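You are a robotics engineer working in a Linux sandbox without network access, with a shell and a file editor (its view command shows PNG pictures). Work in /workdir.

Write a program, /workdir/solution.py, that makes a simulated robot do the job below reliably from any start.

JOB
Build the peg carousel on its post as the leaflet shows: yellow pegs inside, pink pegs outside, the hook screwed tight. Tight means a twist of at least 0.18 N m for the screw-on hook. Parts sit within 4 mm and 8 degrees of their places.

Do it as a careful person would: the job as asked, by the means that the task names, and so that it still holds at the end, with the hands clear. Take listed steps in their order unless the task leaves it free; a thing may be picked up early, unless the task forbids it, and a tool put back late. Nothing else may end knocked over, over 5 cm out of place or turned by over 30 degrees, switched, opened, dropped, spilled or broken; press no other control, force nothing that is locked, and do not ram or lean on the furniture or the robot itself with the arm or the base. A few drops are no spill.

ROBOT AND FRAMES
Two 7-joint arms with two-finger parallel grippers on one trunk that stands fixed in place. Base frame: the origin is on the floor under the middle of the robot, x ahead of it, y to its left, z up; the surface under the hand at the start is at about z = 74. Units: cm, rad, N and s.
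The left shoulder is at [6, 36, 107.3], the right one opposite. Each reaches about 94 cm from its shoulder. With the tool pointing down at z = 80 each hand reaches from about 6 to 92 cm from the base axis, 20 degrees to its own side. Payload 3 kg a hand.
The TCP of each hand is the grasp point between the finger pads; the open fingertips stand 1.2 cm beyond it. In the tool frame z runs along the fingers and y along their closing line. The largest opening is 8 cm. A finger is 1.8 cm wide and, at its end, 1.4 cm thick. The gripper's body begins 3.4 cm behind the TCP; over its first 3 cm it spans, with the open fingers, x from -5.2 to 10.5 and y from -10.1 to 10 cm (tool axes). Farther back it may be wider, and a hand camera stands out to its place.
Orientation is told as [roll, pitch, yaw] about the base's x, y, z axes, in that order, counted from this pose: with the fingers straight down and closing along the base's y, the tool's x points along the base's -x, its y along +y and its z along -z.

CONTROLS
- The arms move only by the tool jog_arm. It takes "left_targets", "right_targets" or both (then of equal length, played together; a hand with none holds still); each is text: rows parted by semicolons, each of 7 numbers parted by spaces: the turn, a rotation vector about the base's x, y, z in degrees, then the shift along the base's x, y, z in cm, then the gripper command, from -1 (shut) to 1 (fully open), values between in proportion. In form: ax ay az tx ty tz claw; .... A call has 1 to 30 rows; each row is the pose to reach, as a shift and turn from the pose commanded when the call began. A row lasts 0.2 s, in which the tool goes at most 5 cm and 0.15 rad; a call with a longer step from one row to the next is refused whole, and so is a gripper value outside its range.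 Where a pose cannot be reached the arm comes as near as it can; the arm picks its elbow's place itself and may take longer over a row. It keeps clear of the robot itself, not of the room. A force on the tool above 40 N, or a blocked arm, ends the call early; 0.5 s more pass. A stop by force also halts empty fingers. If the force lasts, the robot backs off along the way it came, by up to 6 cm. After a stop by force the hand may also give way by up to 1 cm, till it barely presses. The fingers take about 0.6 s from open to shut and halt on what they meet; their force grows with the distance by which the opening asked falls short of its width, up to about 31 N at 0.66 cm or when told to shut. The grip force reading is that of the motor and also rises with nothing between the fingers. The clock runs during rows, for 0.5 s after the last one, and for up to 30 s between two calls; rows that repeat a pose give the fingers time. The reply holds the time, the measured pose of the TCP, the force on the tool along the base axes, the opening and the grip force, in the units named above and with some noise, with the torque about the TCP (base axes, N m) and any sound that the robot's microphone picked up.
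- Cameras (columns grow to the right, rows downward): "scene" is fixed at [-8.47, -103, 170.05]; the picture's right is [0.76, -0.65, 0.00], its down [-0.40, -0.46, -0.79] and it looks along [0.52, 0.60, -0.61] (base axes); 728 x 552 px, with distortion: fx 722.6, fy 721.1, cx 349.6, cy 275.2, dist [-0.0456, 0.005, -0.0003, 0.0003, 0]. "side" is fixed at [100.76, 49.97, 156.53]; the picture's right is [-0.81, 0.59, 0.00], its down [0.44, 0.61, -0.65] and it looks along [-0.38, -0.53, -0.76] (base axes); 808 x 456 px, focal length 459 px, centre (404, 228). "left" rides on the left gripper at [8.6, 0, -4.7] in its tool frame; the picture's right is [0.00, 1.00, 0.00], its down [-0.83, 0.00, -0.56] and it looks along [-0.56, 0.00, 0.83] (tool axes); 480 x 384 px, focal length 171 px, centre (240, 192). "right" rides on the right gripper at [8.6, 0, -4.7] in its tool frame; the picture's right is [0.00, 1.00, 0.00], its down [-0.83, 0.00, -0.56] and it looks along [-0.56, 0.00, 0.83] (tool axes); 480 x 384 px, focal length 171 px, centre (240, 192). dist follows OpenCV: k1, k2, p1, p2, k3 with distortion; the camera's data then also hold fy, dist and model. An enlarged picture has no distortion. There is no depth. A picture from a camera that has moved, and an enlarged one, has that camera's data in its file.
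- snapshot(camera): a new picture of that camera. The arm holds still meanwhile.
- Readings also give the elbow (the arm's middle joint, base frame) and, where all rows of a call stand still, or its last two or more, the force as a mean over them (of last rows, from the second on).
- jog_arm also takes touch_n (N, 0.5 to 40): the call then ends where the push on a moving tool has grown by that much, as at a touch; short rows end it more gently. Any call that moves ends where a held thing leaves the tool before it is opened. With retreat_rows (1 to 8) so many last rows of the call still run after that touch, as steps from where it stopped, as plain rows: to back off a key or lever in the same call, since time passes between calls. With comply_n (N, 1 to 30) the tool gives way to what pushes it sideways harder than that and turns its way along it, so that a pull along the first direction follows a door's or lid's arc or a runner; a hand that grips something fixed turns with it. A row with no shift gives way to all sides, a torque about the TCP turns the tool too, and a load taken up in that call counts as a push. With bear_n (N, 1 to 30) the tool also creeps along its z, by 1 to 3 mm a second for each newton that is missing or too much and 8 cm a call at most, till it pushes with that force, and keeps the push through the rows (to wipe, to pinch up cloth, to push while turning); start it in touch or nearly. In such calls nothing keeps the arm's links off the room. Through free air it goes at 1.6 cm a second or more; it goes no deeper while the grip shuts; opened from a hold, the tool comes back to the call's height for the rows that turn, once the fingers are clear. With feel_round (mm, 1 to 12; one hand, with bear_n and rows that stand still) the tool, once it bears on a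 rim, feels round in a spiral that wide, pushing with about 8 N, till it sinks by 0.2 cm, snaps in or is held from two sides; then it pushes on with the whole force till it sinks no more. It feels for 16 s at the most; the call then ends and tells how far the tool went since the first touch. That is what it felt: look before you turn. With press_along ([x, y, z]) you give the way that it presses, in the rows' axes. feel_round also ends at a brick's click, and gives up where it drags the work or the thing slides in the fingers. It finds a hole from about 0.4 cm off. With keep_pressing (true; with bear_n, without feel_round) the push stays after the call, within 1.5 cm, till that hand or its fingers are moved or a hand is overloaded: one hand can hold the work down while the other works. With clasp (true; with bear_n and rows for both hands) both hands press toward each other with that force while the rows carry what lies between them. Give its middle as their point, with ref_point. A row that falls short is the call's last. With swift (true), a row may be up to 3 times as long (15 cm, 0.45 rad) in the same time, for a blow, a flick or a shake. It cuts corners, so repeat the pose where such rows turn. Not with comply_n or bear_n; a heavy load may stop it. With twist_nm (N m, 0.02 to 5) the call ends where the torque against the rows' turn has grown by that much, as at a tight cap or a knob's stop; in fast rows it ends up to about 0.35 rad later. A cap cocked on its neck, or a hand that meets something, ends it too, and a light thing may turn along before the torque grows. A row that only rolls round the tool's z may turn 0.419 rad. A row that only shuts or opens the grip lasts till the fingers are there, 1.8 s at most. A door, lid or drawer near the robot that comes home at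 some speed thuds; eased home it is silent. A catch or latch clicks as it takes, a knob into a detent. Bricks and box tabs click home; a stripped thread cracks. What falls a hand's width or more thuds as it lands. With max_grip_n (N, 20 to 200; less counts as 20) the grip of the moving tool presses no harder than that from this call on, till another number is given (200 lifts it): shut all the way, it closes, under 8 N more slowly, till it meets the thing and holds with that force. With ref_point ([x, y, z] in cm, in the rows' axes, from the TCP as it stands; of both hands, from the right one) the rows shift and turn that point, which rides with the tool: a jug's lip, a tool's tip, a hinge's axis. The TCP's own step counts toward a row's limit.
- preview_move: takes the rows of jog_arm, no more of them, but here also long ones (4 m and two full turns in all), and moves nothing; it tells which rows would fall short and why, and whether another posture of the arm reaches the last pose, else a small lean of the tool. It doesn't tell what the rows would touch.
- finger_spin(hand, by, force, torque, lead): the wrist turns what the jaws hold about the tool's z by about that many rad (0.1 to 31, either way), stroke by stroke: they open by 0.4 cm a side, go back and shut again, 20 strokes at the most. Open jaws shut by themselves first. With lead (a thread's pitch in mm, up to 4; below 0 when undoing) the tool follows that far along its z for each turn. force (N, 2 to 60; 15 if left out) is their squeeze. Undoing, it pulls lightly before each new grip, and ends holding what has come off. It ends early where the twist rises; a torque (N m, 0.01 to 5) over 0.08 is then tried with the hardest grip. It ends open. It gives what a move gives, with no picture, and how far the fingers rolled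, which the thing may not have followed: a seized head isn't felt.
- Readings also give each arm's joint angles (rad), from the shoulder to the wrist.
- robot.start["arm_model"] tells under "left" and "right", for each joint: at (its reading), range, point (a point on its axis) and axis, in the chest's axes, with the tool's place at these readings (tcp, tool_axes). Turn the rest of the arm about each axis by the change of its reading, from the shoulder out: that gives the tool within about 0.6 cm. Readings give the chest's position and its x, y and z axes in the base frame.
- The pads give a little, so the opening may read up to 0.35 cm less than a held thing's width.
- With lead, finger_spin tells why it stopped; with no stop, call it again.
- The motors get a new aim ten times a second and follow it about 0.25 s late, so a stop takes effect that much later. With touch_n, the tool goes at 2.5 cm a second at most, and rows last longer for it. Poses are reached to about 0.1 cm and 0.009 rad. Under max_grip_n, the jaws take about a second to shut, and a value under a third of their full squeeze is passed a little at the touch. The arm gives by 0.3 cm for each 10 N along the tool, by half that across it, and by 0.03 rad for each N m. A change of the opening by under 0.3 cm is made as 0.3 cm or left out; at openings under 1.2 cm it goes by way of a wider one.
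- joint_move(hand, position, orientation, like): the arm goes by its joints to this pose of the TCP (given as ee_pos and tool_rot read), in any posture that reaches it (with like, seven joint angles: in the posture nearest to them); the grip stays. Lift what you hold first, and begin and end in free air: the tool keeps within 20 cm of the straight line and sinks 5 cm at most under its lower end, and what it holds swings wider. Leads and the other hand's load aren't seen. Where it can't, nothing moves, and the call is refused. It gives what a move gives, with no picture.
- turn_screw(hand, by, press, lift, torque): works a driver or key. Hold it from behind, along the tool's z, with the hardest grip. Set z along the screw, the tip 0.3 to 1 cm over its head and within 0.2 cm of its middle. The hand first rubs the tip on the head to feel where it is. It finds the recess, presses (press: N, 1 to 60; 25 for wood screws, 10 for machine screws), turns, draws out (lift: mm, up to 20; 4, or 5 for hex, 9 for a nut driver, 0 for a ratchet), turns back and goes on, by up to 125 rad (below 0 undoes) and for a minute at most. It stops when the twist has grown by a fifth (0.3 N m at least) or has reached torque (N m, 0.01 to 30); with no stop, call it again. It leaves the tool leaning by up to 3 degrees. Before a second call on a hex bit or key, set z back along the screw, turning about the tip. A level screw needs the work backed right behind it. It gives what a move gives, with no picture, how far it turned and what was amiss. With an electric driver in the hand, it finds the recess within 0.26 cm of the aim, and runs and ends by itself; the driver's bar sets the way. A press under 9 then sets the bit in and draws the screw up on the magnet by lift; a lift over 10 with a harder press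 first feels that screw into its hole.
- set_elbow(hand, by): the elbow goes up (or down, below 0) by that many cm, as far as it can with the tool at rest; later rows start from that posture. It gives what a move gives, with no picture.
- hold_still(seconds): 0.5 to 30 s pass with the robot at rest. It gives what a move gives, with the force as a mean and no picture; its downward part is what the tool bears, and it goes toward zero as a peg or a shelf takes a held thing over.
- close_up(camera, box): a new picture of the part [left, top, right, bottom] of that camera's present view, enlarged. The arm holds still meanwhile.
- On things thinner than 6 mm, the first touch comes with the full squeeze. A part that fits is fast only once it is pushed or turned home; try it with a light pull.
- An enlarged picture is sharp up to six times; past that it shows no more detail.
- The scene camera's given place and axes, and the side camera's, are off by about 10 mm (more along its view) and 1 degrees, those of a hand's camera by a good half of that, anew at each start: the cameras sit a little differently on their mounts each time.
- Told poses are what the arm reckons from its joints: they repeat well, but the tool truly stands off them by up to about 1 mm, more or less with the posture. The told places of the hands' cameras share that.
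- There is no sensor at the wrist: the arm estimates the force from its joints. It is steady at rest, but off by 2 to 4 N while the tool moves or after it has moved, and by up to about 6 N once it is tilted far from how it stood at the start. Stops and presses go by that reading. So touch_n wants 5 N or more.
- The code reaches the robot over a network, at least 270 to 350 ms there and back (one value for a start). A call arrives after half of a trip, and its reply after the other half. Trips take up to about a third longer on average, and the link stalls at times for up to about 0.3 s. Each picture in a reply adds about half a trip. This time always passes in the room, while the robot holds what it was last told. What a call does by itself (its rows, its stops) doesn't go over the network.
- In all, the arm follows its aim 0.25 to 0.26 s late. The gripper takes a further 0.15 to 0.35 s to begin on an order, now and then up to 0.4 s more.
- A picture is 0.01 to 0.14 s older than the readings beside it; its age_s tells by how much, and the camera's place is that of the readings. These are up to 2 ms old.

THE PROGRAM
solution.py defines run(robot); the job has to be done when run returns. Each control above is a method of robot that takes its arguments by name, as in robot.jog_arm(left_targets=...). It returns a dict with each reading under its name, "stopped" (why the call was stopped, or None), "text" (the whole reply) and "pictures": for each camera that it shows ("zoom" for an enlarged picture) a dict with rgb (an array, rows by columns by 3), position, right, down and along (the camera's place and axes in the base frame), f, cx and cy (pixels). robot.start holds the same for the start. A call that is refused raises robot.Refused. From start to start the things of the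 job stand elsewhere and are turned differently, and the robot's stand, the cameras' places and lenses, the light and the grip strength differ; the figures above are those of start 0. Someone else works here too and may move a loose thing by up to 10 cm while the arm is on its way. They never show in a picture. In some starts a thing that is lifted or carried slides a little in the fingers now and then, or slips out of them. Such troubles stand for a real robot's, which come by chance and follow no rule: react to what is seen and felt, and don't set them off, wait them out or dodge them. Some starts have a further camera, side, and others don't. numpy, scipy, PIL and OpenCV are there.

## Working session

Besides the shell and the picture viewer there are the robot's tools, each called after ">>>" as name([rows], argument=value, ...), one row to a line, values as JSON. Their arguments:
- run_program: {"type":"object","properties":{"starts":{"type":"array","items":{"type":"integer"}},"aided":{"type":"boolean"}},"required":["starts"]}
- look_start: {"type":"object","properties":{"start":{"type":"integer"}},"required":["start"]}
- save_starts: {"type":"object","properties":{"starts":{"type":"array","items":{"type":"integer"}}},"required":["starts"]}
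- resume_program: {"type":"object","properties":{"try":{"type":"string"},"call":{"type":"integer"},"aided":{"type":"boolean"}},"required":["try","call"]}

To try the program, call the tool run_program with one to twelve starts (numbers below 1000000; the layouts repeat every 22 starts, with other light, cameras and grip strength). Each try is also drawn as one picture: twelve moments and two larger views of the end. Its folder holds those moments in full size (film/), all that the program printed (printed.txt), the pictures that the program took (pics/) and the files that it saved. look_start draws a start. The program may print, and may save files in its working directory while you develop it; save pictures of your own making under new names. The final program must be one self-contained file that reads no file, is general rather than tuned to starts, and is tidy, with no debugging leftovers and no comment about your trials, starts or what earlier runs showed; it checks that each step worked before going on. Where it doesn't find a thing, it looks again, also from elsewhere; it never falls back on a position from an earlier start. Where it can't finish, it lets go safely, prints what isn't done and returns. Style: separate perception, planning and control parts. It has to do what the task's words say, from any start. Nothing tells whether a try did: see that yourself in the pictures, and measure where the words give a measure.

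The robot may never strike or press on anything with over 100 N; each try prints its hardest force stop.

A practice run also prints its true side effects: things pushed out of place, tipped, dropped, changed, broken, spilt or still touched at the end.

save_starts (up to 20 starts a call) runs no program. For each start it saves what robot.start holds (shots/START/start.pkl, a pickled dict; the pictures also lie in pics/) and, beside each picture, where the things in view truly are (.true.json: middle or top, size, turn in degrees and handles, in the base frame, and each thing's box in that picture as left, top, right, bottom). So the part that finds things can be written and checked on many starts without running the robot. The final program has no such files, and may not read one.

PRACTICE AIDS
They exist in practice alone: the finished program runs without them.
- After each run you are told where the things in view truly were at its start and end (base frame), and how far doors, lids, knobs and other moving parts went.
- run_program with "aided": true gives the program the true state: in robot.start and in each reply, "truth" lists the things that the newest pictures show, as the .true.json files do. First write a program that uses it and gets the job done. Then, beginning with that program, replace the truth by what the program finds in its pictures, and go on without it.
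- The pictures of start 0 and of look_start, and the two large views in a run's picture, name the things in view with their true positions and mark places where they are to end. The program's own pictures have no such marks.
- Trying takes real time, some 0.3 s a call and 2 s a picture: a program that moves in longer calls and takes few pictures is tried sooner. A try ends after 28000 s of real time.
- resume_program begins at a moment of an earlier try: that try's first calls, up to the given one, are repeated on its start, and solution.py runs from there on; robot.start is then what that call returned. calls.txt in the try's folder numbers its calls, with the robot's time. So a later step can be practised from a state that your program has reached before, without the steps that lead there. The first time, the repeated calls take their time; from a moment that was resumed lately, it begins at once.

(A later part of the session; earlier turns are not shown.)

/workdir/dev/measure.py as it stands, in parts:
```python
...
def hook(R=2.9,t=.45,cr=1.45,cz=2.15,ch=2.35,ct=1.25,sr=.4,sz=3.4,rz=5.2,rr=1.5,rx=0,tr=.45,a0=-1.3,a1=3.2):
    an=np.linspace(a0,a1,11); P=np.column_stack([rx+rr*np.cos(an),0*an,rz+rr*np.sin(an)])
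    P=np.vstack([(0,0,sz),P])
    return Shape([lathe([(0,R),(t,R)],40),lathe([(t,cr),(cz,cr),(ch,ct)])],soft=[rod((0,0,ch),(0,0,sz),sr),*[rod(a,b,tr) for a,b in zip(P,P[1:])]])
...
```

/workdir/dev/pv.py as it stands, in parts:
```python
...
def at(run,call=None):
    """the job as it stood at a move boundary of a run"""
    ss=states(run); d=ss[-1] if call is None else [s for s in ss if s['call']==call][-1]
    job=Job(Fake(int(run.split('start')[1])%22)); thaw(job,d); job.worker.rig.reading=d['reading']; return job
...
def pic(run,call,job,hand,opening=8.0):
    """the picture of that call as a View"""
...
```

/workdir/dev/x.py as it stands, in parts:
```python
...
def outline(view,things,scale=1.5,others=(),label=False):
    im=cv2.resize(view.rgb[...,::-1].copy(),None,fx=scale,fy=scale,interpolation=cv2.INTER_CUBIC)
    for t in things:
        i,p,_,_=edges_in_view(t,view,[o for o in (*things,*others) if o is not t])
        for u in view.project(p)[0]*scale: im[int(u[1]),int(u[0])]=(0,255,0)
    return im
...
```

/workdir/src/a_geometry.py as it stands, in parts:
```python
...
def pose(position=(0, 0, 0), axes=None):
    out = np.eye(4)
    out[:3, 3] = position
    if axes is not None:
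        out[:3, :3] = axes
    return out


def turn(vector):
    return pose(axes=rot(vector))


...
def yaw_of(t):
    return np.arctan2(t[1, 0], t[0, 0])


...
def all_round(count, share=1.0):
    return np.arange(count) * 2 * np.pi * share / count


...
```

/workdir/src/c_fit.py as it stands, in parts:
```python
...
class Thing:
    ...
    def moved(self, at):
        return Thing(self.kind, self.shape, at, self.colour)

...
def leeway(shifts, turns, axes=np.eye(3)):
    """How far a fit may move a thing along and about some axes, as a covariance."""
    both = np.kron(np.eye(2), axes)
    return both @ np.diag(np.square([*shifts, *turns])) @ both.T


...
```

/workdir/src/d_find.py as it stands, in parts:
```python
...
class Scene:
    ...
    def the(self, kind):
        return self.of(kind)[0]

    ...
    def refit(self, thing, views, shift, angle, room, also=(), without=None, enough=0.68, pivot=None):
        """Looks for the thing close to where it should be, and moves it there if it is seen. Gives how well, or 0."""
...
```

View /workdir/runs/036_start59/film.png

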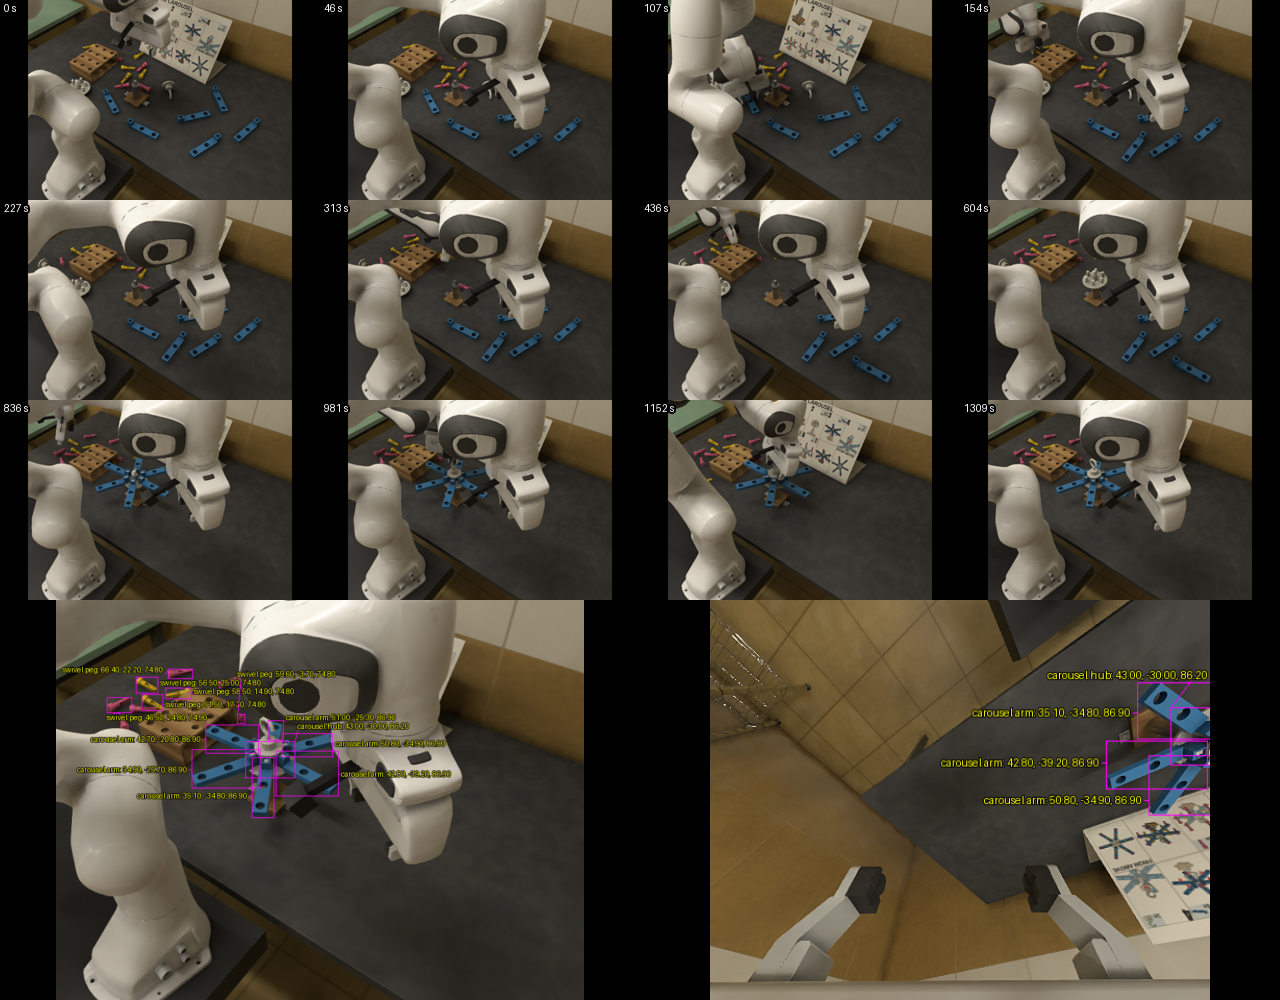

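```bash
cd /workdir; n=$(grep -n "passed its limit" runs/036_start59/log.txt | head -1 | cut -d: -f1); sed -n "$((n-42)),$((n+14))p" runs/036_start59/log.txt | cut -c1-290
```

```text
      #456 stop jog_arm stopped in row 3 (left hand): the held thing left the tool; the commanded pose is now the measured one ([33.5, 17.5, 83.3], [1.0, 2.0, -1.0])
   !! the hook isn't in the left hand
#458 t830 r684 search
#461 t833 r688 pick right hook site(0, 0, 6.8500000000000005) [24.69 18.97 80.86] tilt0 open2.6 cost0.31
      elbow left 2.4 [-8.0, 27.0, 135.0] [-0.8, -0.8, -0.3, 2.6, -0.2, 1.3, -0.3]
      #473 identify hook True agree 0.94 at [24.64 18.91 77.71] axis [-0. -0.  1.] moved [-0.11 -0.03 -0.04]
      shut 0.78 force 25.1 [-0.7 -0.8  1.6]
      #478 see_in_hand hook agree 0.92 moved [ 0.05  0.04 -0.09] tilt 0.2 turn 0.2
#478 t864 r702 mount on hub [ 43.19 -29.95  95.96] tilt1 cost0.15
      #481 see_in_hand hook agree 0.90 moved [-0.09 -0.01  0.08] tilt 1.5 turn 1.6
      #483 see_in_hand hook agree 0.91 moved [-0.01 -0.02  0.  ] tilt 0.7 turn 0.7
      #490 refit hook agree 0.93 moved [ 0.15 -0.04  0.  ] tilt 2.0 turn 2.0
#490 t884 r721 screw_hook
      elbow right 6.2 [-7.0, -27.0, 136.0] [-0.8, -0.8, -0.3, 2.6, -0.2, 1.3, -0.3]
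      elbow left 2.9 [23.0, 14.0, 124.0] [0.8, 0.8, 0.4, 1.1, -0.3, 1.3, -0.4]
      #498 refit hook agree 0.88 moved [ 0.12 -0.02  0.  ] tilt 0.1 turn 1.1
      twist 0.01 yaw -179 z 95.54 open 0.78
      twist 0.05 yaw 108 z 95.50 open 0.82
      twist 0.03 yaw -162 z 95.40 open 0.83
      twist 0.01 yaw 109 z 95.37 open 0.82
      twist 0.08 yaw -161 z 95.34 open 0.80
      twist -0.04 yaw 109 z 95.27 open 0.78
      twist 0.03 yaw -161 z 95.23 open 0.80
      twist 0.06 yaw 109 z 95.09 open 0.78
      twist 0.04 yaw -160 z 95.01 open 0.83
      twist 0.07 yaw 110 z 95.00 open 0.82
      #562 stop jog_arm stopped in row 10 (left hand): the torque grew by the amount asked; the commanded pose is now the measured one ([43.0, -29.8, 95.0], [0.0, 2.0, 1.0])
      twist 0.05 yaw -99 z 95.03 open 0.78
      #567 stop jog_arm stopped in row 3 (left hand): the torque grew by the amount asked; the commanded pose is now the measured one ([43.0, -29.8, 95.0], [0.0, -1.0, 0.0])
      twist 0.08 yaw -101 z 95.03 open 0.78
      #572 stop jog_arm stopped in row 2 (left hand): the torque grew by the amount asked; the commanded pose is now the measured one ([43.0, -29.8, 95.0], [-0.0, 1.0, -0.0])
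      twist 0.20 yaw -103 z 95.04 open 0.78
      #577 stop jog_arm stopped in row 1 (left hand): the torque grew by the amount asked; the commanded pose is now the measured one ([43.0, -29.8, 95.0], [-0.0, -1.0, 0.0])
      twist 0.26 yaw -104 z 95.04 open 0.78
      #582 stop jog_arm stopped in row 1 (left hand): the torque grew by the amount asked; the commanded pose is now the measured one ([43.0, -29.8, 95.0], [-2.0, 1.0, 0.0])
      twist 0.29 yaw -105 z 95.04 open 0.80
      #587 stop jog_arm stopped in row 1 (left hand): the torque grew by the amount asked; the commanded pose is now the measured one ([43.0, -29.8, 95.0], [-1.0, 0.0, 1.0])
      twist 0.32 yaw -106 z 95.02 open 0.82
      #593 refit hook agree 0.58 moved [ 0.32 -0.11  0.02] tilt 0.8 turn 4.4
   !! the hook isn't seen in its place
#593 t1123 r969 search
      elbow left 4.5 [-8.0, 27.0, 135.0] [-0.7, -0.8, -0.3, 2.6, -0.2, 1.3, -0.3]
      #605 stop jog_arm stopped in row 14 (right hand): the force on the tool passed its limit at 48 N (the readings are from after the stop); the command ([40.2, -32.8, 94.1], [-5.0, 5.0, 4.0])
   !! the right hand didn't get to its goal (stopped in row 14 (right hand): the force on the tool passed its limit at 48 N (the readings are from after the stop); the commanded pose is now the measured one)
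#605 t1152 r989 search
      elbow right 2.0 [-8.0, -27.0, 135.0] [-0.7, -0.8, -0.3, 2.6, -0.2, 1.3, -0.3]
      #632 refit hook agree 0.72 moved [-0.46 -0.02 -0.1 ] tilt 1.6 turn 6.1
#632 t1219 r1039 screw_hook
      #638 refit hook agree 0.53 moved [ 0.44 -0.03  0.02] tilt 1.8 turn 6.7
   !! the hook isn't seen in its place
#638 t1233 r1046 search
      #652 stop jog_arm stopped in row 12 (right hand): the force on the tool passed its limit at 47 N (the readings are from after the stop); the command ([45.3, -32.4, 94.2], [1.0, -6.0, 2.0])
   !! the right hand didn't get to its goal (stopped in row 12 (right hand): the force on the tool passed its limit at 47 N (the readings are from after the stop); the commanded pose is now the measured one)
#652 t1268 r1069 search
      #654 stop jog_arm stopped in row 3 (right hand): the force on the tool passed its limit at 48 N (the readings are from after the stop); the commande ([44.4, -34.2, 94.8], [6.0, 1.0, 2.0])
   !! the right hand didn't get to its goal (stopped in row 3 (right hand): the force on the tool passed its limit at 48 N (the readings are from after the stop); the commanded pose is now the measured one)
#654 t1270 r1075 search
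```

```bash
cd /workdir; n=$(grep -n "passed its limit" runs/036_start59/log.txt | head -1 | cut -d: -f1); sed -n "$((n+14)),$((n+50))p" runs/036_start59/log.txt | cut -c1-50,160-290 | grep -v '!!' | head -24; cat > /tmp/t1.py <<'EOF'
exec(open('/workdir/dev/pv.py').read())
R='036_start59'
job=at(R,632); S=job.scene; hook=S.the('hook'); print(hook.at[:3,3],np.degrees(yaw_of(hook.at)),S.the('hub').at[:3,3])
ims=[]
for c in (498,593,638):
    v=pic(R,c,job,'left',6.5); ims.append(outline(v,[hook],1.0))
cv2.imwrite('/tmp/m.png',np.hstack(ims))
EOF
python3 /tmp/t1.py
```

```text
#654 t1270 r1075 search
      #656 stop jog_arm stopped in row 2 (right ha.2, -34.5, 94.9], [7.0, 5.0, 0.0])
#656 t1273 r1079 search
      #658 stop jog_arm stopped in row 2 (right ha.0, -34.7, 95.1], [8.0, 4.0, -1.0])
#658 t1276 r1086 search
      #660 stop jog_arm stopped in row 2 (right ha.0, -34.9, 95.2], [6.0, 6.0, -2.0])
#660 t1279 r1091 search
      #662 stop jog_arm stopped in row 2 (right ha.8, -35.2, 95.4], [9.0, 5.0, -2.0])
#662 t1281 r1097 search
      #664 stop jog_arm stopped in row 2 (right ha.6, -35.3, 95.5], [7.0, 5.0, -1.0])
#664 t1284 r1104 search
      #666 stop jog_arm stopped in row 2 (right ha.5, -35.6, 95.7], [6.0, 5.0, 1.0])
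#666 t1286 r1112 search
      #668 stop jog_arm stopped in row 2 (right ha.3, -35.7, 95.8], [8.0, 5.0, -1.0])
#668 t1289 r1119 search
      #670 stop jog_arm stopped in row 2 (right ha.2, -35.8, 95.8], [8.0, 6.0, -1.0])
#670 t1291 r1126 search
      #672 stop jog_arm stopped in row 2 (right ha.0, -35.8, 95.9], [7.0, 4.0, 0.0])
#672 t1294 r1132 search
      #674 stop jog_arm stopped in row 2 (right ha.8, -36.0, 96.0], [8.0, 5.0, 1.0])
      #676 stop jog_arm stopped in row 2 (right ha.8, -36.0, 96.0], [8.0, 4.0, 0.0])
      #678 stop jog_arm stopped in row 2 (right ha.6, -36.1, 96.1], [8.0, 6.0, 1.0])
      #680 stop jog_arm stopped in row 2 (right ha.5, -36.1, 96.1], [8.0, 6.0, 2.0])
      #682 stop jog_arm stopped in row 2 (right ha.2, -36.4, 96.2], [10.0, 7.0, 1.0])
[ 42.58 -29.94  88.91] -155.67066608019235 [ 42.88 -29.96  82.52]
```

View /tmp/m.png

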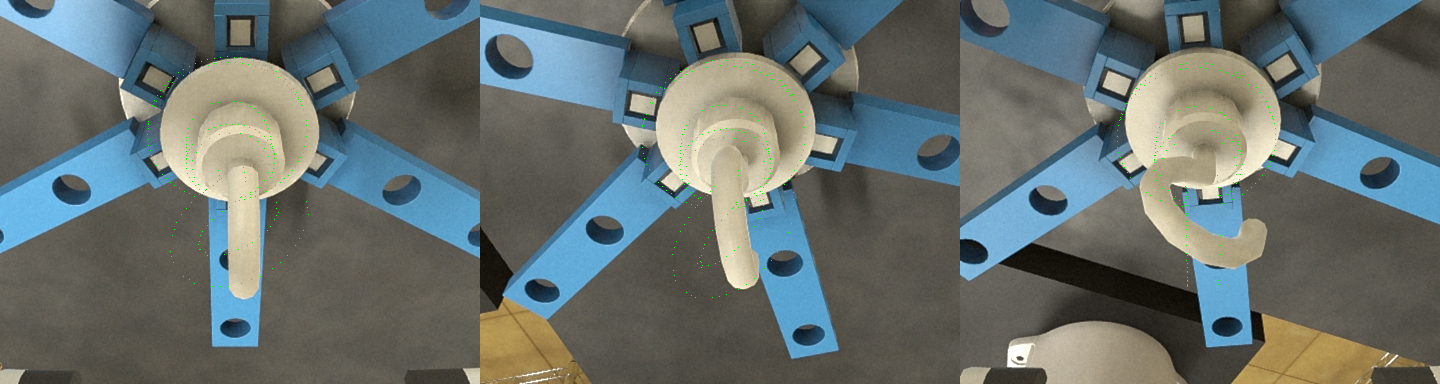

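```bash
cd /workdir; cat src/c_fit.py
```

```text
# ======================================================================================================================
# Perception, part 1: pictures, and the fitting of known shapes to their edges
# ======================================================================================================================

VIVID = ("blue", "pink", "yellow")


def ramp(values, low, high):
    return np.clip((values - low) / (high - low), 0, 1)


def sample(image, pixels):
    """The image at these (column, row) places; the first pixel spans 0 to 1."""
    flat = (pixels.reshape(-1, 2) - 0.5).astype(np.float32)
    count = len(flat)
    flat = np.vstack([flat, np.zeros((-count % 256 + 256, 2), np.float32)]).reshape(-1, 256, 2)
    values = cv2.remap(image, flat, None, cv2.INTER_LINEAR, borderMode=cv2.BORDER_REPLICATE)
    return values.reshape(-1, *image.shape[2:])[:count].reshape(pixels.shape[:-1] + image.shape[2:])


@dataclass
class Camera:
    """What has been learnt about a camera: how it truly sits on its mount, and its colour for the grey table."""
    correction: np.ndarray = field(default_factory=lambda: np.eye(4))
    grey: np.ndarray = field(default_factory=lambda: np.full(3, 55.0))


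class View:
    """One picture with its camera's place, and the robot's own parts that may hide things in it."""

    def __init__(self, picture, camera, blockers=()):
        axes = Rotation.from_matrix(np.column_stack([picture["right"], picture["down"], picture["along"]]))
        self.told = pose(picture["position"], axes.as_matrix())
        self.camera, self.blockers = camera, list(blockers)
        self.rgb = picture["rgb"]
        self.f, self.centre = float(picture["f"]), np.array([picture["cx"], picture["cy"]], float)
        self.size = np.array(self.rgb.shape[1::-1])
        self._cache = {}

    @property
    def at(self):
        return self.told @ self.camera.correction

    @property
    def eye(self):
        return self.at[:3, 3]

    def project(self, points):
        local = apply(inverse(self.at), points)
        depth = local[..., 2]
        return local[..., :2] / np.maximum(depth, 0.5)[..., None] * self.f + self.centre, depth

    def frames(self, points, margin=2):
        pixels, depth = self.project(points)
        return (depth > 1) & ((pixels > margin) & (pixels < self.size - margin)).all(-1)

    def blocked(self, points, things=(), grow=0.1):
        """Whether the robot or one of these things lies between the camera and each point."""
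        out, eye, things = np.zeros(len(points), bool), self.eye, (*self.blockers, *things)
        if len(points) and things:
            middles = np.array([thing.middle for thing in things]) - eye
            off_line = (middles ** 2).sum(1) - np.maximum(unit(points - eye) @ middles.T, 0).max(0) ** 2
            for thing in itertools.compress(things, off_line < np.array([thing.shape.radius + 0.3 for thing in things]) ** 2):
                back = inverse(thing.at)
                out |= thing.shape.hides(apply(back, eye), apply(back, points), -grow, 0.99)
        return out

    def look_up(self, image, poses, points, layers=0):
        """The image's value at each point for each pose; the image has a border that stands for all beyond it."""
        local = (inverse(self.at) @ poses)[:, :3].astype(np.float32)
        x, y, z = (local[:, i, :3] @ points.T.astype(np.float32) + local[:, i, 3:] for i in range(3))
        scale = np.float32(self.f) / np.maximum(z, 0.5)
        columns = (x * scale + np.float32(self.centre[0] + 1)).clip(0, self.size[0] + 1).astype(np.int32)
        rows = (y * scale + np.float32(self.centre[1] + 1)).clip(0, self.size[1] + 1).astype(np.int32)
        return image.reshape(-1, *image.shape[-2:])[layers, rows, columns]

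    def sharpness(self, height):
        """For each pixel, a weight that grows with the detail in which it shows a level plane."""
        columns, rows = ((np.arange(count) + 0.5 - middle) / self.f for count, middle in zip(self.size, self.centre))
        sink = -(self.at[2, 0] * columns + self.at[2, 1] * rows[:, None] + self.at[2, 2])
        per_cm = self.f * np.maximum(sink, 0) / (self.eye[2] - height) / np.sqrt(1 + columns ** 2 + rows[:, None] ** 2)
        return (np.minimum(per_cm, 12) ** 2 / 25).astype(np.float32)

    def cover(self, things, grow=0):
        """The pixels that these things take up, widened by some pixels."""
        mask = np.zeros(self.rgb.shape[:2], np.uint8)
        for thing in things:
            for solid in thing.shape.solids:
                pixels, depth = self.project(apply(thing.at, solid.rings.reshape(-1, 3)))
                if (depth > 0.5).sum() > 2:
                    hull = cv2.convexHull((pixels[depth > 0] - 0.5).clip(-4000, 4000).astype(np.float32))
                    cv2.fillConvexPoly(mask, np.round(hull * 4).astype(np.int32), 1, shift=2)
        return cv2.dilate(mask, np.ones((2 * grow + 1,) * 2, np.uint8)) > 0

    def edge_maps(self, slack):
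        """For each of eight directions, from 0 to 1, whether an edge runs across it within `slack` pixels."""
        if ("edges", slack) not in self._cache:
            image = self.blurred(1.4 if slack > 2 else 0.7)
            level = np.linalg.norm(image, axis=2) + 40
            across, down = (cv2.Sobel(image, cv2.CV_32F, k, 1 - k, scale=0.25) for k in (1, 0))
            xx, xy, yy = ((a * b).sum(2) for a, b in ((across, across), (across, down), (down, down)))
            strength = ramp(np.sqrt(np.sqrt(xx + yy) / level), 0.12, 0.3)
            disc = cv2.getStructuringElement(cv2.MORPH_ELLIPSE, (2 * slack + 1,) * 2)
            maps = []
            for c, s in polygon(16)[:8].astype(np.float32):
                aligned = ramp((c * c * xx + 2 * c * s * xy + s * s * yy) / (xx + yy + 1e-6), 0.7, 0.92)
                maps.append(np.pad(cv2.dilate(cv2.blur(strength * aligned, (3, 3)), disc), 1, constant_values=0.3))
            self._cache["edges", slack] = np.array(maps, np.float32)
        return self._cache["edges", slack]

    def forget_workings(self):
        self._cache.clear()

    def blurred(self, sigma):
        if sigma not in self._cache:
            self._cache[sigma] = cv2.GaussianBlur(self.rgb.astype(np.float32), (0, 0), sigma)
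        return self._cache[sigma]

    def colour(self, name):
        """For each pixel, from 0 to 1, how well it shows the named colour."""
        if name not in self._cache:
            rgb = self.blurred(0.7) / self.camera.grey.astype(np.float32)
            total = rgb.sum(2) + 0.08
            red, green, blue = (rgb[..., i] / total for i in range(3))
            tint = np.maximum(np.abs(red - blue), np.abs(red - green))
            self._cache[name] = {
                "blue": lambda: ramp(blue - red, 0.08, 0.2),
                "pink": lambda: ramp(red - green, 0.06, 0.15) * ramp(blue - green, -0.05, 0.0),
                "yellow": lambda: ramp(green - blue, 0.16, 0.25),
                "wood": lambda: ramp(red - blue, 0.09, 0.15) * ramp(green - blue, 0.2, 0.16) * ramp(green - blue, 0.02, 0.06),
                "white": lambda: ramp(tint, 0.13, 0.08) * ramp(total / 3 / self.table_shade(total / 3, tint), 1.3, 1.75),
                "grey": lambda: ramp(tint, 0.11, 0.07) * ramp(total / 3, 1.9, 1.6) * ramp(total / 3, 0.2, 0.3),
            }[name]().astype(np.float32)
        return self._cache[name]

    @staticmethod
    def table_shade(brightness, tint):
        """How bright the table is in this picture, which may lie in the robot's shadow."""
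        neutral = brightness[(tint < 0.08) & (brightness > 0.25) & (brightness < 1.6)]
        return np.percentile(neutral, 50) if neutral.size > 500 else 1.0


@dataclass(eq=False)
class Thing:
    kind: str
    shape: Shape
    at: np.ndarray
    colour: str = None
    views: list = field(default_factory=list)
    state: str = "loose"
    sure: bool = False
    lay_at: list = field(default_factory=list)

    @property
    def middle(self):
        return apply(self.at, self.shape.middle)

    def moved(self, at):
        return Thing(self.kind, self.shape, at, self.colour)

    def skin(self):
        return apply(self.at, self.shape.skin)

    def distance(self, points):
        return self.shape.distance(apply(inverse(self.at), points))


@dataclass
class Edges:
    """Edge points of a thing, and how far (cm, along `across`) the picture shows each edge from there."""
    index: np.ndarray
    points: np.ndarray
    across: np.ndarray
    offset: np.ndarray
    weight: np.ndarray
    length: np.ndarray
    pixel: np.ndarray


def edges_in_view(thing, view, others):
    """The thing's edge points that the picture should show: their indices, places, ways outward and contour flags."""
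    index, across, contour = thing.shape.visible_edges(apply(inverse(thing.at), view.eye))
    points, across = apply(thing.at, thing.shape.points[index]), across @ thing.at[:3, :3].T
    keep = view.frames(points, 4)
    keep[keep] = ~view.blocked(points[keep], others)
    return index[keep], points[keep], across[keep], contour[keep]


def measure_edges(thing, view, reach, others=()):
    """Looks for each visible edge of the thing in the picture, up to `reach` cm to either side."""
    shape = thing.shape
    index, points, across, contour = edges_in_view(thing, view, others)
    if len(index) < 5:
        return None
    tangents = shape.tangents[index] @ thing.at[:3, :3].T
    pixels = view.project(points)[0]
    along = (view.project(points + 0.01 * tangents)[0] - pixels) / 0.01
    outward = (view.project(points + 0.01 * across)[0] - pixels) / 0.01
    normal = unit(along)[:, ::-1] * (1, -1)
    scale = (normal * outward).sum(1)
    normal, scale = normal * np.sign(scale)[:, None], np.abs(scale) + 1e-6
    span = np.maximum(reach * scale, 2.5)
    steps = np.linspace(-1, 1, 25) * span[:, None]
    stride = span / 12
    sigma = 0.7 * 2 ** int(np.clip(np.round(np.log2(np.median(stride) / 0.7)), 0, 3))
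    line = pixels[:, None] + steps[..., None] * normal[:, None]
    aside = (along * shape.length[index, None] / 3)[:, None]
    half = (np.maximum(stride, 1.0)[:, None] * normal)[:, None]
    image = view.blurred(sigma)
    outer = sum(sample(image, line + half + k * aside) for k in (-1, 0, 1)) / 3
    inner = sum(sample(image, line - half + k * aside) for k in (-1, 0, 1)) / 3
    change = np.linalg.norm(outer - inner, axis=2)
    strength = change / (np.linalg.norm(outer + inner, axis=2) / 2 + 40)
    merit = np.sqrt(strength)
    if thing.colour in VIVID:
        mask = view.colour(thing.colour)
        within, without = sample(mask, line - 1.7 * half), sample(mask, line + 1.7 * half)
        merit = merit * np.where(contour[:, None], 0.25 + 1.2 * np.maximum(within - without, 0),
                                 0.3 + 0.7 * np.maximum(within, without))
    peak = np.zeros(change.shape, bool)
    peak[:, 1:-1] = (change[:, 1:-1] >= change[:, :-2]) & (change[:, 1:-1] > change[:, 2:])
    best = np.argmax(peak * merit * np.exp(-1.2 * np.linspace(-1, 1, 25) ** 2), axis=1).clip(1, 23)
    rows = np.arange(len(best))
    before, top, after = (change[rows, best + k] for k in (-1, 0, 1))
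    fine = np.clip(0.5 * (before - after) / np.minimum(before - 2 * top + after, -1e-6), -0.5, 0.5)
    weight = peak[rows, best] * ramp(merit[rows, best], 0.13, 0.36)
    seen_length = shape.length[index] * np.linalg.norm(along, axis=1) / scale
    return Edges(index, points, across, (steps[rows, best] + fine * stride) / scale, weight, seen_length.clip(0, 1), 1 / scale)


def twisted(at, step, about):
    """The pose after a small shift and a small turn round a point."""
    return pose(about + step[:3]) @ turn(step[3:]) @ pose(-about) @ at


def leeway(shifts, turns, axes=np.eye(3)):
    """How far a fit may move a thing along and about some axes, as a covariance."""
    both = np.kron(np.eye(2), axes)
    return both @ np.diag(np.square([*shifts, *turns])) @ both.T


STANDING = leeway((1, 1, 0.01), (0.001, 0.001, 0.3))
LYING = leeway((1, 1, 0.05), (0.015, 0.015, 0.3))
PROPPED = leeway((1, 1, 0.1), (0.04, 0.04, 0.3))
LEANING = leeway((1, 1, 1), (0.3, 0.3, 0.3))
CARRYING = leeway((0.3, 0.3, 0.03), (0.004, 0.004, 0.06))
SETTLING = leeway((0.3, 0.3, 0.3), (0.05, 0.05, 0.1))
MOUNT_LEEWAY = leeway((0.5, 0.5, 0.6), (0.012, 0.012, 0.012))


def edge_weights(edges, reach):
    noise = 0.012 + 0.4 * edges.pixel
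    band = np.maximum(0.6 * reach, 2.5 * noise)
    return edges.weight * edges.length / noise ** 2 / (1 + (2 * edges.offset / band) ** 2) ** 2


def fit(things, views, leeways, reaches, others=(), cameras=()):
    """Moves the things till their edges lie on those in the views (or in their own); `cameras` are fitted too."""
    count = len(things)
    first = [thing.at.copy() for thing in things]
    spreads = [room + np.outer(*[np.r_[0, 0, 0, thing.at[:3, 2]]] * 2) * thing.shape.rolls for thing, room in zip(things, leeways)]
    belief = np.linalg.inv(block_diag(*spreads, *[MOUNT_LEEWAY] * len(cameras)))
    slot = {id(camera): count + k for k, camera in enumerate(cameras)}
    for reach in np.repeat(reaches, 2):
        drift = [np.r_[thing.middle - apply(at, thing.shape.middle), rotvec(thing.at[:3, :3] @ at[:3, :3].T)]
                 for thing, at in zip(things, first)]
        drift += [np.r_[camera.correction[:3, 3], rotvec(camera.correction[:3, :3])] for camera in cameras]
        normal, pull = belief.copy(), -belief @ np.concatenate(drift)
        for k, thing, view in ((k, thing, view) for k, thing in enumerate(things) for view in views or thing.views):
            edges = measure_edges(thing, view, reach, [other for other in (*things, *others) if other is not thing])
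            if edges is None:
                continue
            slope = np.zeros((len(edges.points), len(pull)))
            slope[:, 6 * k:6 * k + 6] = np.hstack([edges.across, np.cross(edges.points - thing.middle, edges.across)])
            if id(view.camera) in slot:
                axes, at = view.at[:3, :3], 6 * slot[id(view.camera)]
                slope[:, at:at + 6] = -np.hstack([edges.across @ axes, np.cross(edges.points - view.eye, edges.across) @ axes])
            weights = edge_weights(edges, reach)
            normal += slope.T @ (slope * weights[:, None])
            pull += slope.T @ (weights * edges.offset)
        steps = np.linalg.solve(normal, pull).reshape(-1, 6)
        for thing, step in zip(things, steps):
            thing.at = twisted(thing.at, step, thing.middle)
        for camera, step in zip(cameras, steps[count:]):
            camera.correction = camera.correction @ pose(step[:3], rot(step[3:]))


def edge_agreement(thing, views, others=(), within=0.06):
    """The share of the thing's visible edges that the pictures show where they should be."""
    found = total = 0.0
    for view in views:
        edges = measure_edges(thing, view, 0.15, others)
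        if edges is not None:
            found += (edges.length * np.minimum(2 * edges.weight, 1) * (np.abs(edges.offset) < within + edges.pixel)).sum()
            total += edges.length.sum()
    return found / total if total > 3 else 0.0


def edge_scores(thing, view, poses, slack, others):
    """For many poses near the thing's own, roughly how many of its edges the picture shows within `slack` cm."""
    index, points, _, _ = edges_in_view(thing, view, others)
    if len(index) < 5:
        return np.zeros(len(poses))
    some = np.argsort(thing.shape.length[index].cumsum() % 1)[:160]
    index, points = index[some], points[some]
    along = view.project(points + 0.01 * thing.shape.tangents[index] @ thing.at[:3, :3].T)[0] - view.project(points)[0]
    layers = np.round(np.arctan2(along[:, 0], -along[:, 1]) * 8 / np.pi).astype(int) % 8
    maps = view.edge_maps(int(np.clip(round(slack * view.f / np.linalg.norm(thing.middle - view.eye)), 0, 8)))
    weights = thing.shape.length[index] / thing.shape.length[index].sum()
    return view.look_up(maps, poses, thing.shape.points[index], layers) @ weights


def poses_round(at, pivot, shift, angle, step, lever):
    """A grid of poses: shifted in the plane of the pivot's x and y, and turned about its z."""
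    shifts = step * np.arange(-round(shift / step), round(shift / step) + 1)
    angles = step / lever * np.arange(-round(angle * lever / step), round(angle * lever / step) + 1)
    moves = np.array([turn(Z * a) for a in angles]).repeat(len(shifts) ** 2, axis=0)
    moves[:, :2, 3] = np.tile(list(itertools.product(shifts, shifts)), (len(angles), 1))
    return pivot @ moves @ (inverse(pivot) @ at)


def distinct(poses, scores, shape, apart, count):
    """Indices of the best poses that differ from each other by more than `apart` cm."""
    order = np.argsort(-scores)[:2000]
    marks = np.einsum("nij,mj->nmi", poses[order, :3, :3], shape.core[:4]) + poses[order, None, :3, 3]
    chosen = []
    while len(order) and len(chosen) < count:
        chosen.append(order[0])
        other = np.linalg.norm(marks - marks[0], axis=2).max(1) > apart
        order, marks = order[other], marks[other]
    return chosen


def locate(thing, views, shift, angle, room, others=(), pivot=None, rolls=()):
    """Searches round the thing's pose (level, or in a pivot's plane), fits it, and tells how well its edges agree."""
    pivot = pose(thing.middle) if pivot is None else pivot
    step = max(0.14, shift / 9)
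    poses = poses_round(thing.at, pivot, shift, angle, step, 0.7 * thing.shape.radius)
    scores = np.mean([edge_scores(thing, view, poses, 0.6 * step, others) for view in views], axis=0)
    if thing.colour in VIVID:
        scores += np.mean([view.look_up(np.pad(view.colour(thing.colour), 1, mode="edge"), poses, thing.shape.core).mean(1)
                           for view in views], axis=0)
    starts = [thing.at, *poses[distinct(poses, scores, thing.shape, 2.5 * step, 3)]]
    tries = [thing.moved(at) for at in (*starts, *(starts[1] @ turn(Z * roll) for roll in rolls))]
    for trial in tries:
        fit([trial], views, [room], (1.8 * step, 0.15, 0.1), others)
    agreements = np.array([edge_agreement(trial, views, others) for trial in tries])
    best = np.argmax(agreements - 0.02 * np.array([gap(trial.at, thing.at)[0] for trial in tries]))
    thing.at = tries[best].at
    return agreements[best]


def reconcile(sightings, cameras):
    """Moves standing things and the cameras on their mounts till they agree with (thing, view, pose seen there)."""
    things = list(dict.fromkeys(thing for thing, _, _ in sightings))
    first = [thing.at for thing in things]
    pixels = [view.project(apply(at, thing.shape.core[:6]))[0] for thing, view, at in sightings]

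    def misses(values):
        mounts, moves = values[:6 * len(cameras)].reshape(-1, 6), values[6 * len(cameras):].reshape(-1, 3)
        for camera, mount in zip(cameras, mounts * np.sqrt(MOUNT_LEEWAY.diagonal())):
            camera.correction = pose(mount[:3], rot(mount[3:]))
        for thing, at, (x, y, angle) in zip(things, first, moves):
            thing.at = pose((x, y, 0)) @ at @ turn(0.1 * angle * at[2, :3])
        seen = [view.project(apply(thing.at, thing.shape.core[:6]))[0] for thing, view, _ in sightings]
        return np.r_[np.ravel(np.subtract(seen, pixels)) * np.repeat([170 / view.f for _, view, _ in sightings], 12), mounts.ravel() / 2]

    misses(least_squares(misses, np.zeros(6 * len(cameras) + 3 * len(things)), loss="soft_l1", max_nfev=15).x)
```

```bash
cd /workdir; cat > /tmp/t1.py <<'EOF'
exec(open('/workdir/dev/pv.py').read())
R='036_start59'
job=at(R,632); S=job.scene; hook=S.the('hook'); hub=S.the('hub')
ims=[]
for c in (498,593,638):
    v=pic(R,c,job,'left',6.5); res=[]; t0=time.time()
    for h in (5.7,6.1,6.5):
        for sp in all_round(12):
            t=hook.moved(hub.at@pose(Z*h)@turn(Z*sp))
            a=S.refit(t,[v],0.2,0.05,leeway((0.15,0.15,0.2),(0.02,0.02,0.1)),without=hook,enough=0.1)
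            res.append((a,h,sp,t))
    res.sort(key=lambda r:-r[0]); print(c,'%.1fs'%(time.time()-t0))
    for a,h,sp,t in res[:4]+res[8:9]+res[16:17]: print('  %.2f'%a,h,'%.0f'%np.degrees(sp),t.at[:3,3]-hub.at[:3,3],'yaw %.0f'%np.degrees(yaw_of(t.at)))
    ims.append(outline(v,[res[0][3]],1.0))
cv2.imwrite('/tmp/m.png',np.hstack(ims))
EOF
python3 /tmp/t1.py; grep -h "refit hook" runs/036_start{44,47,52,57,71,86}/log.txt | awk '{print $5}' | tr '\n' ' '
```

```text
498 3.4s
  0.88 6.1 60 [ 0.15 -0.03  6.35] yaw -90
  0.87 6.5 240 [ 0.15 -0.02  6.37] yaw 91
  0.87 6.5 60 [ 0.15 -0.02  6.37] yaw -90
  0.87 6.1 240 [ 0.15 -0.03  6.35] yaw 91
  0.72 6.1 270 [ 0.15 -0.04  6.34] yaw 118
  0.70 6.1 300 [ 0.15 -0.04  6.34] yaw 148
593 3.7s
  0.93 6.1 240 [ 0.14 -0.02  5.82] yaw 85
  0.92 5.7 240 [ 0.14 -0.07  5.74] yaw 84
  0.91 6.1 60 [0.14 0.   5.86] yaw -95
  0.91 5.7 60 [ 0.14 -0.07  5.74] yaw -96
  0.79 6.1 210 [0.14 0.02 5.9 ] yaw 55
  0.75 5.7 180 [ 0.14 -0.07  5.73] yaw 38
638 4.0s
  0.90 5.7 240 [ 0.12 -0.06  5.73] yaw 85
  0.89 6.1 240 [ 0.15 -0.03  5.87] yaw 86
  0.82 5.7 60 [ 0.12 -0.06  5.73] yaw -95
  0.82 6.1 60 [ 0.14 -0.05  5.8 ] yaw -96
  0.77 6.1 30 [ 0.14 -0.05  5.78] yaw -118
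  0.73 5.7 120 [ 0.11 -0.07  5.69] yaw -21
0.91 0.89 0.86 0.92 0.90 0.90 0.92 0.93 0.91 0.91 0.92 0.91 0.88 0.91 0.89 0.92 0.90 0.99 0.97 0.87 0.89 0.91 0.92 0.92 0.92 0.92 0.92 0.90 0.92 0.91 0.91 0.94 0.92 0.94 0.94 0.93 
```

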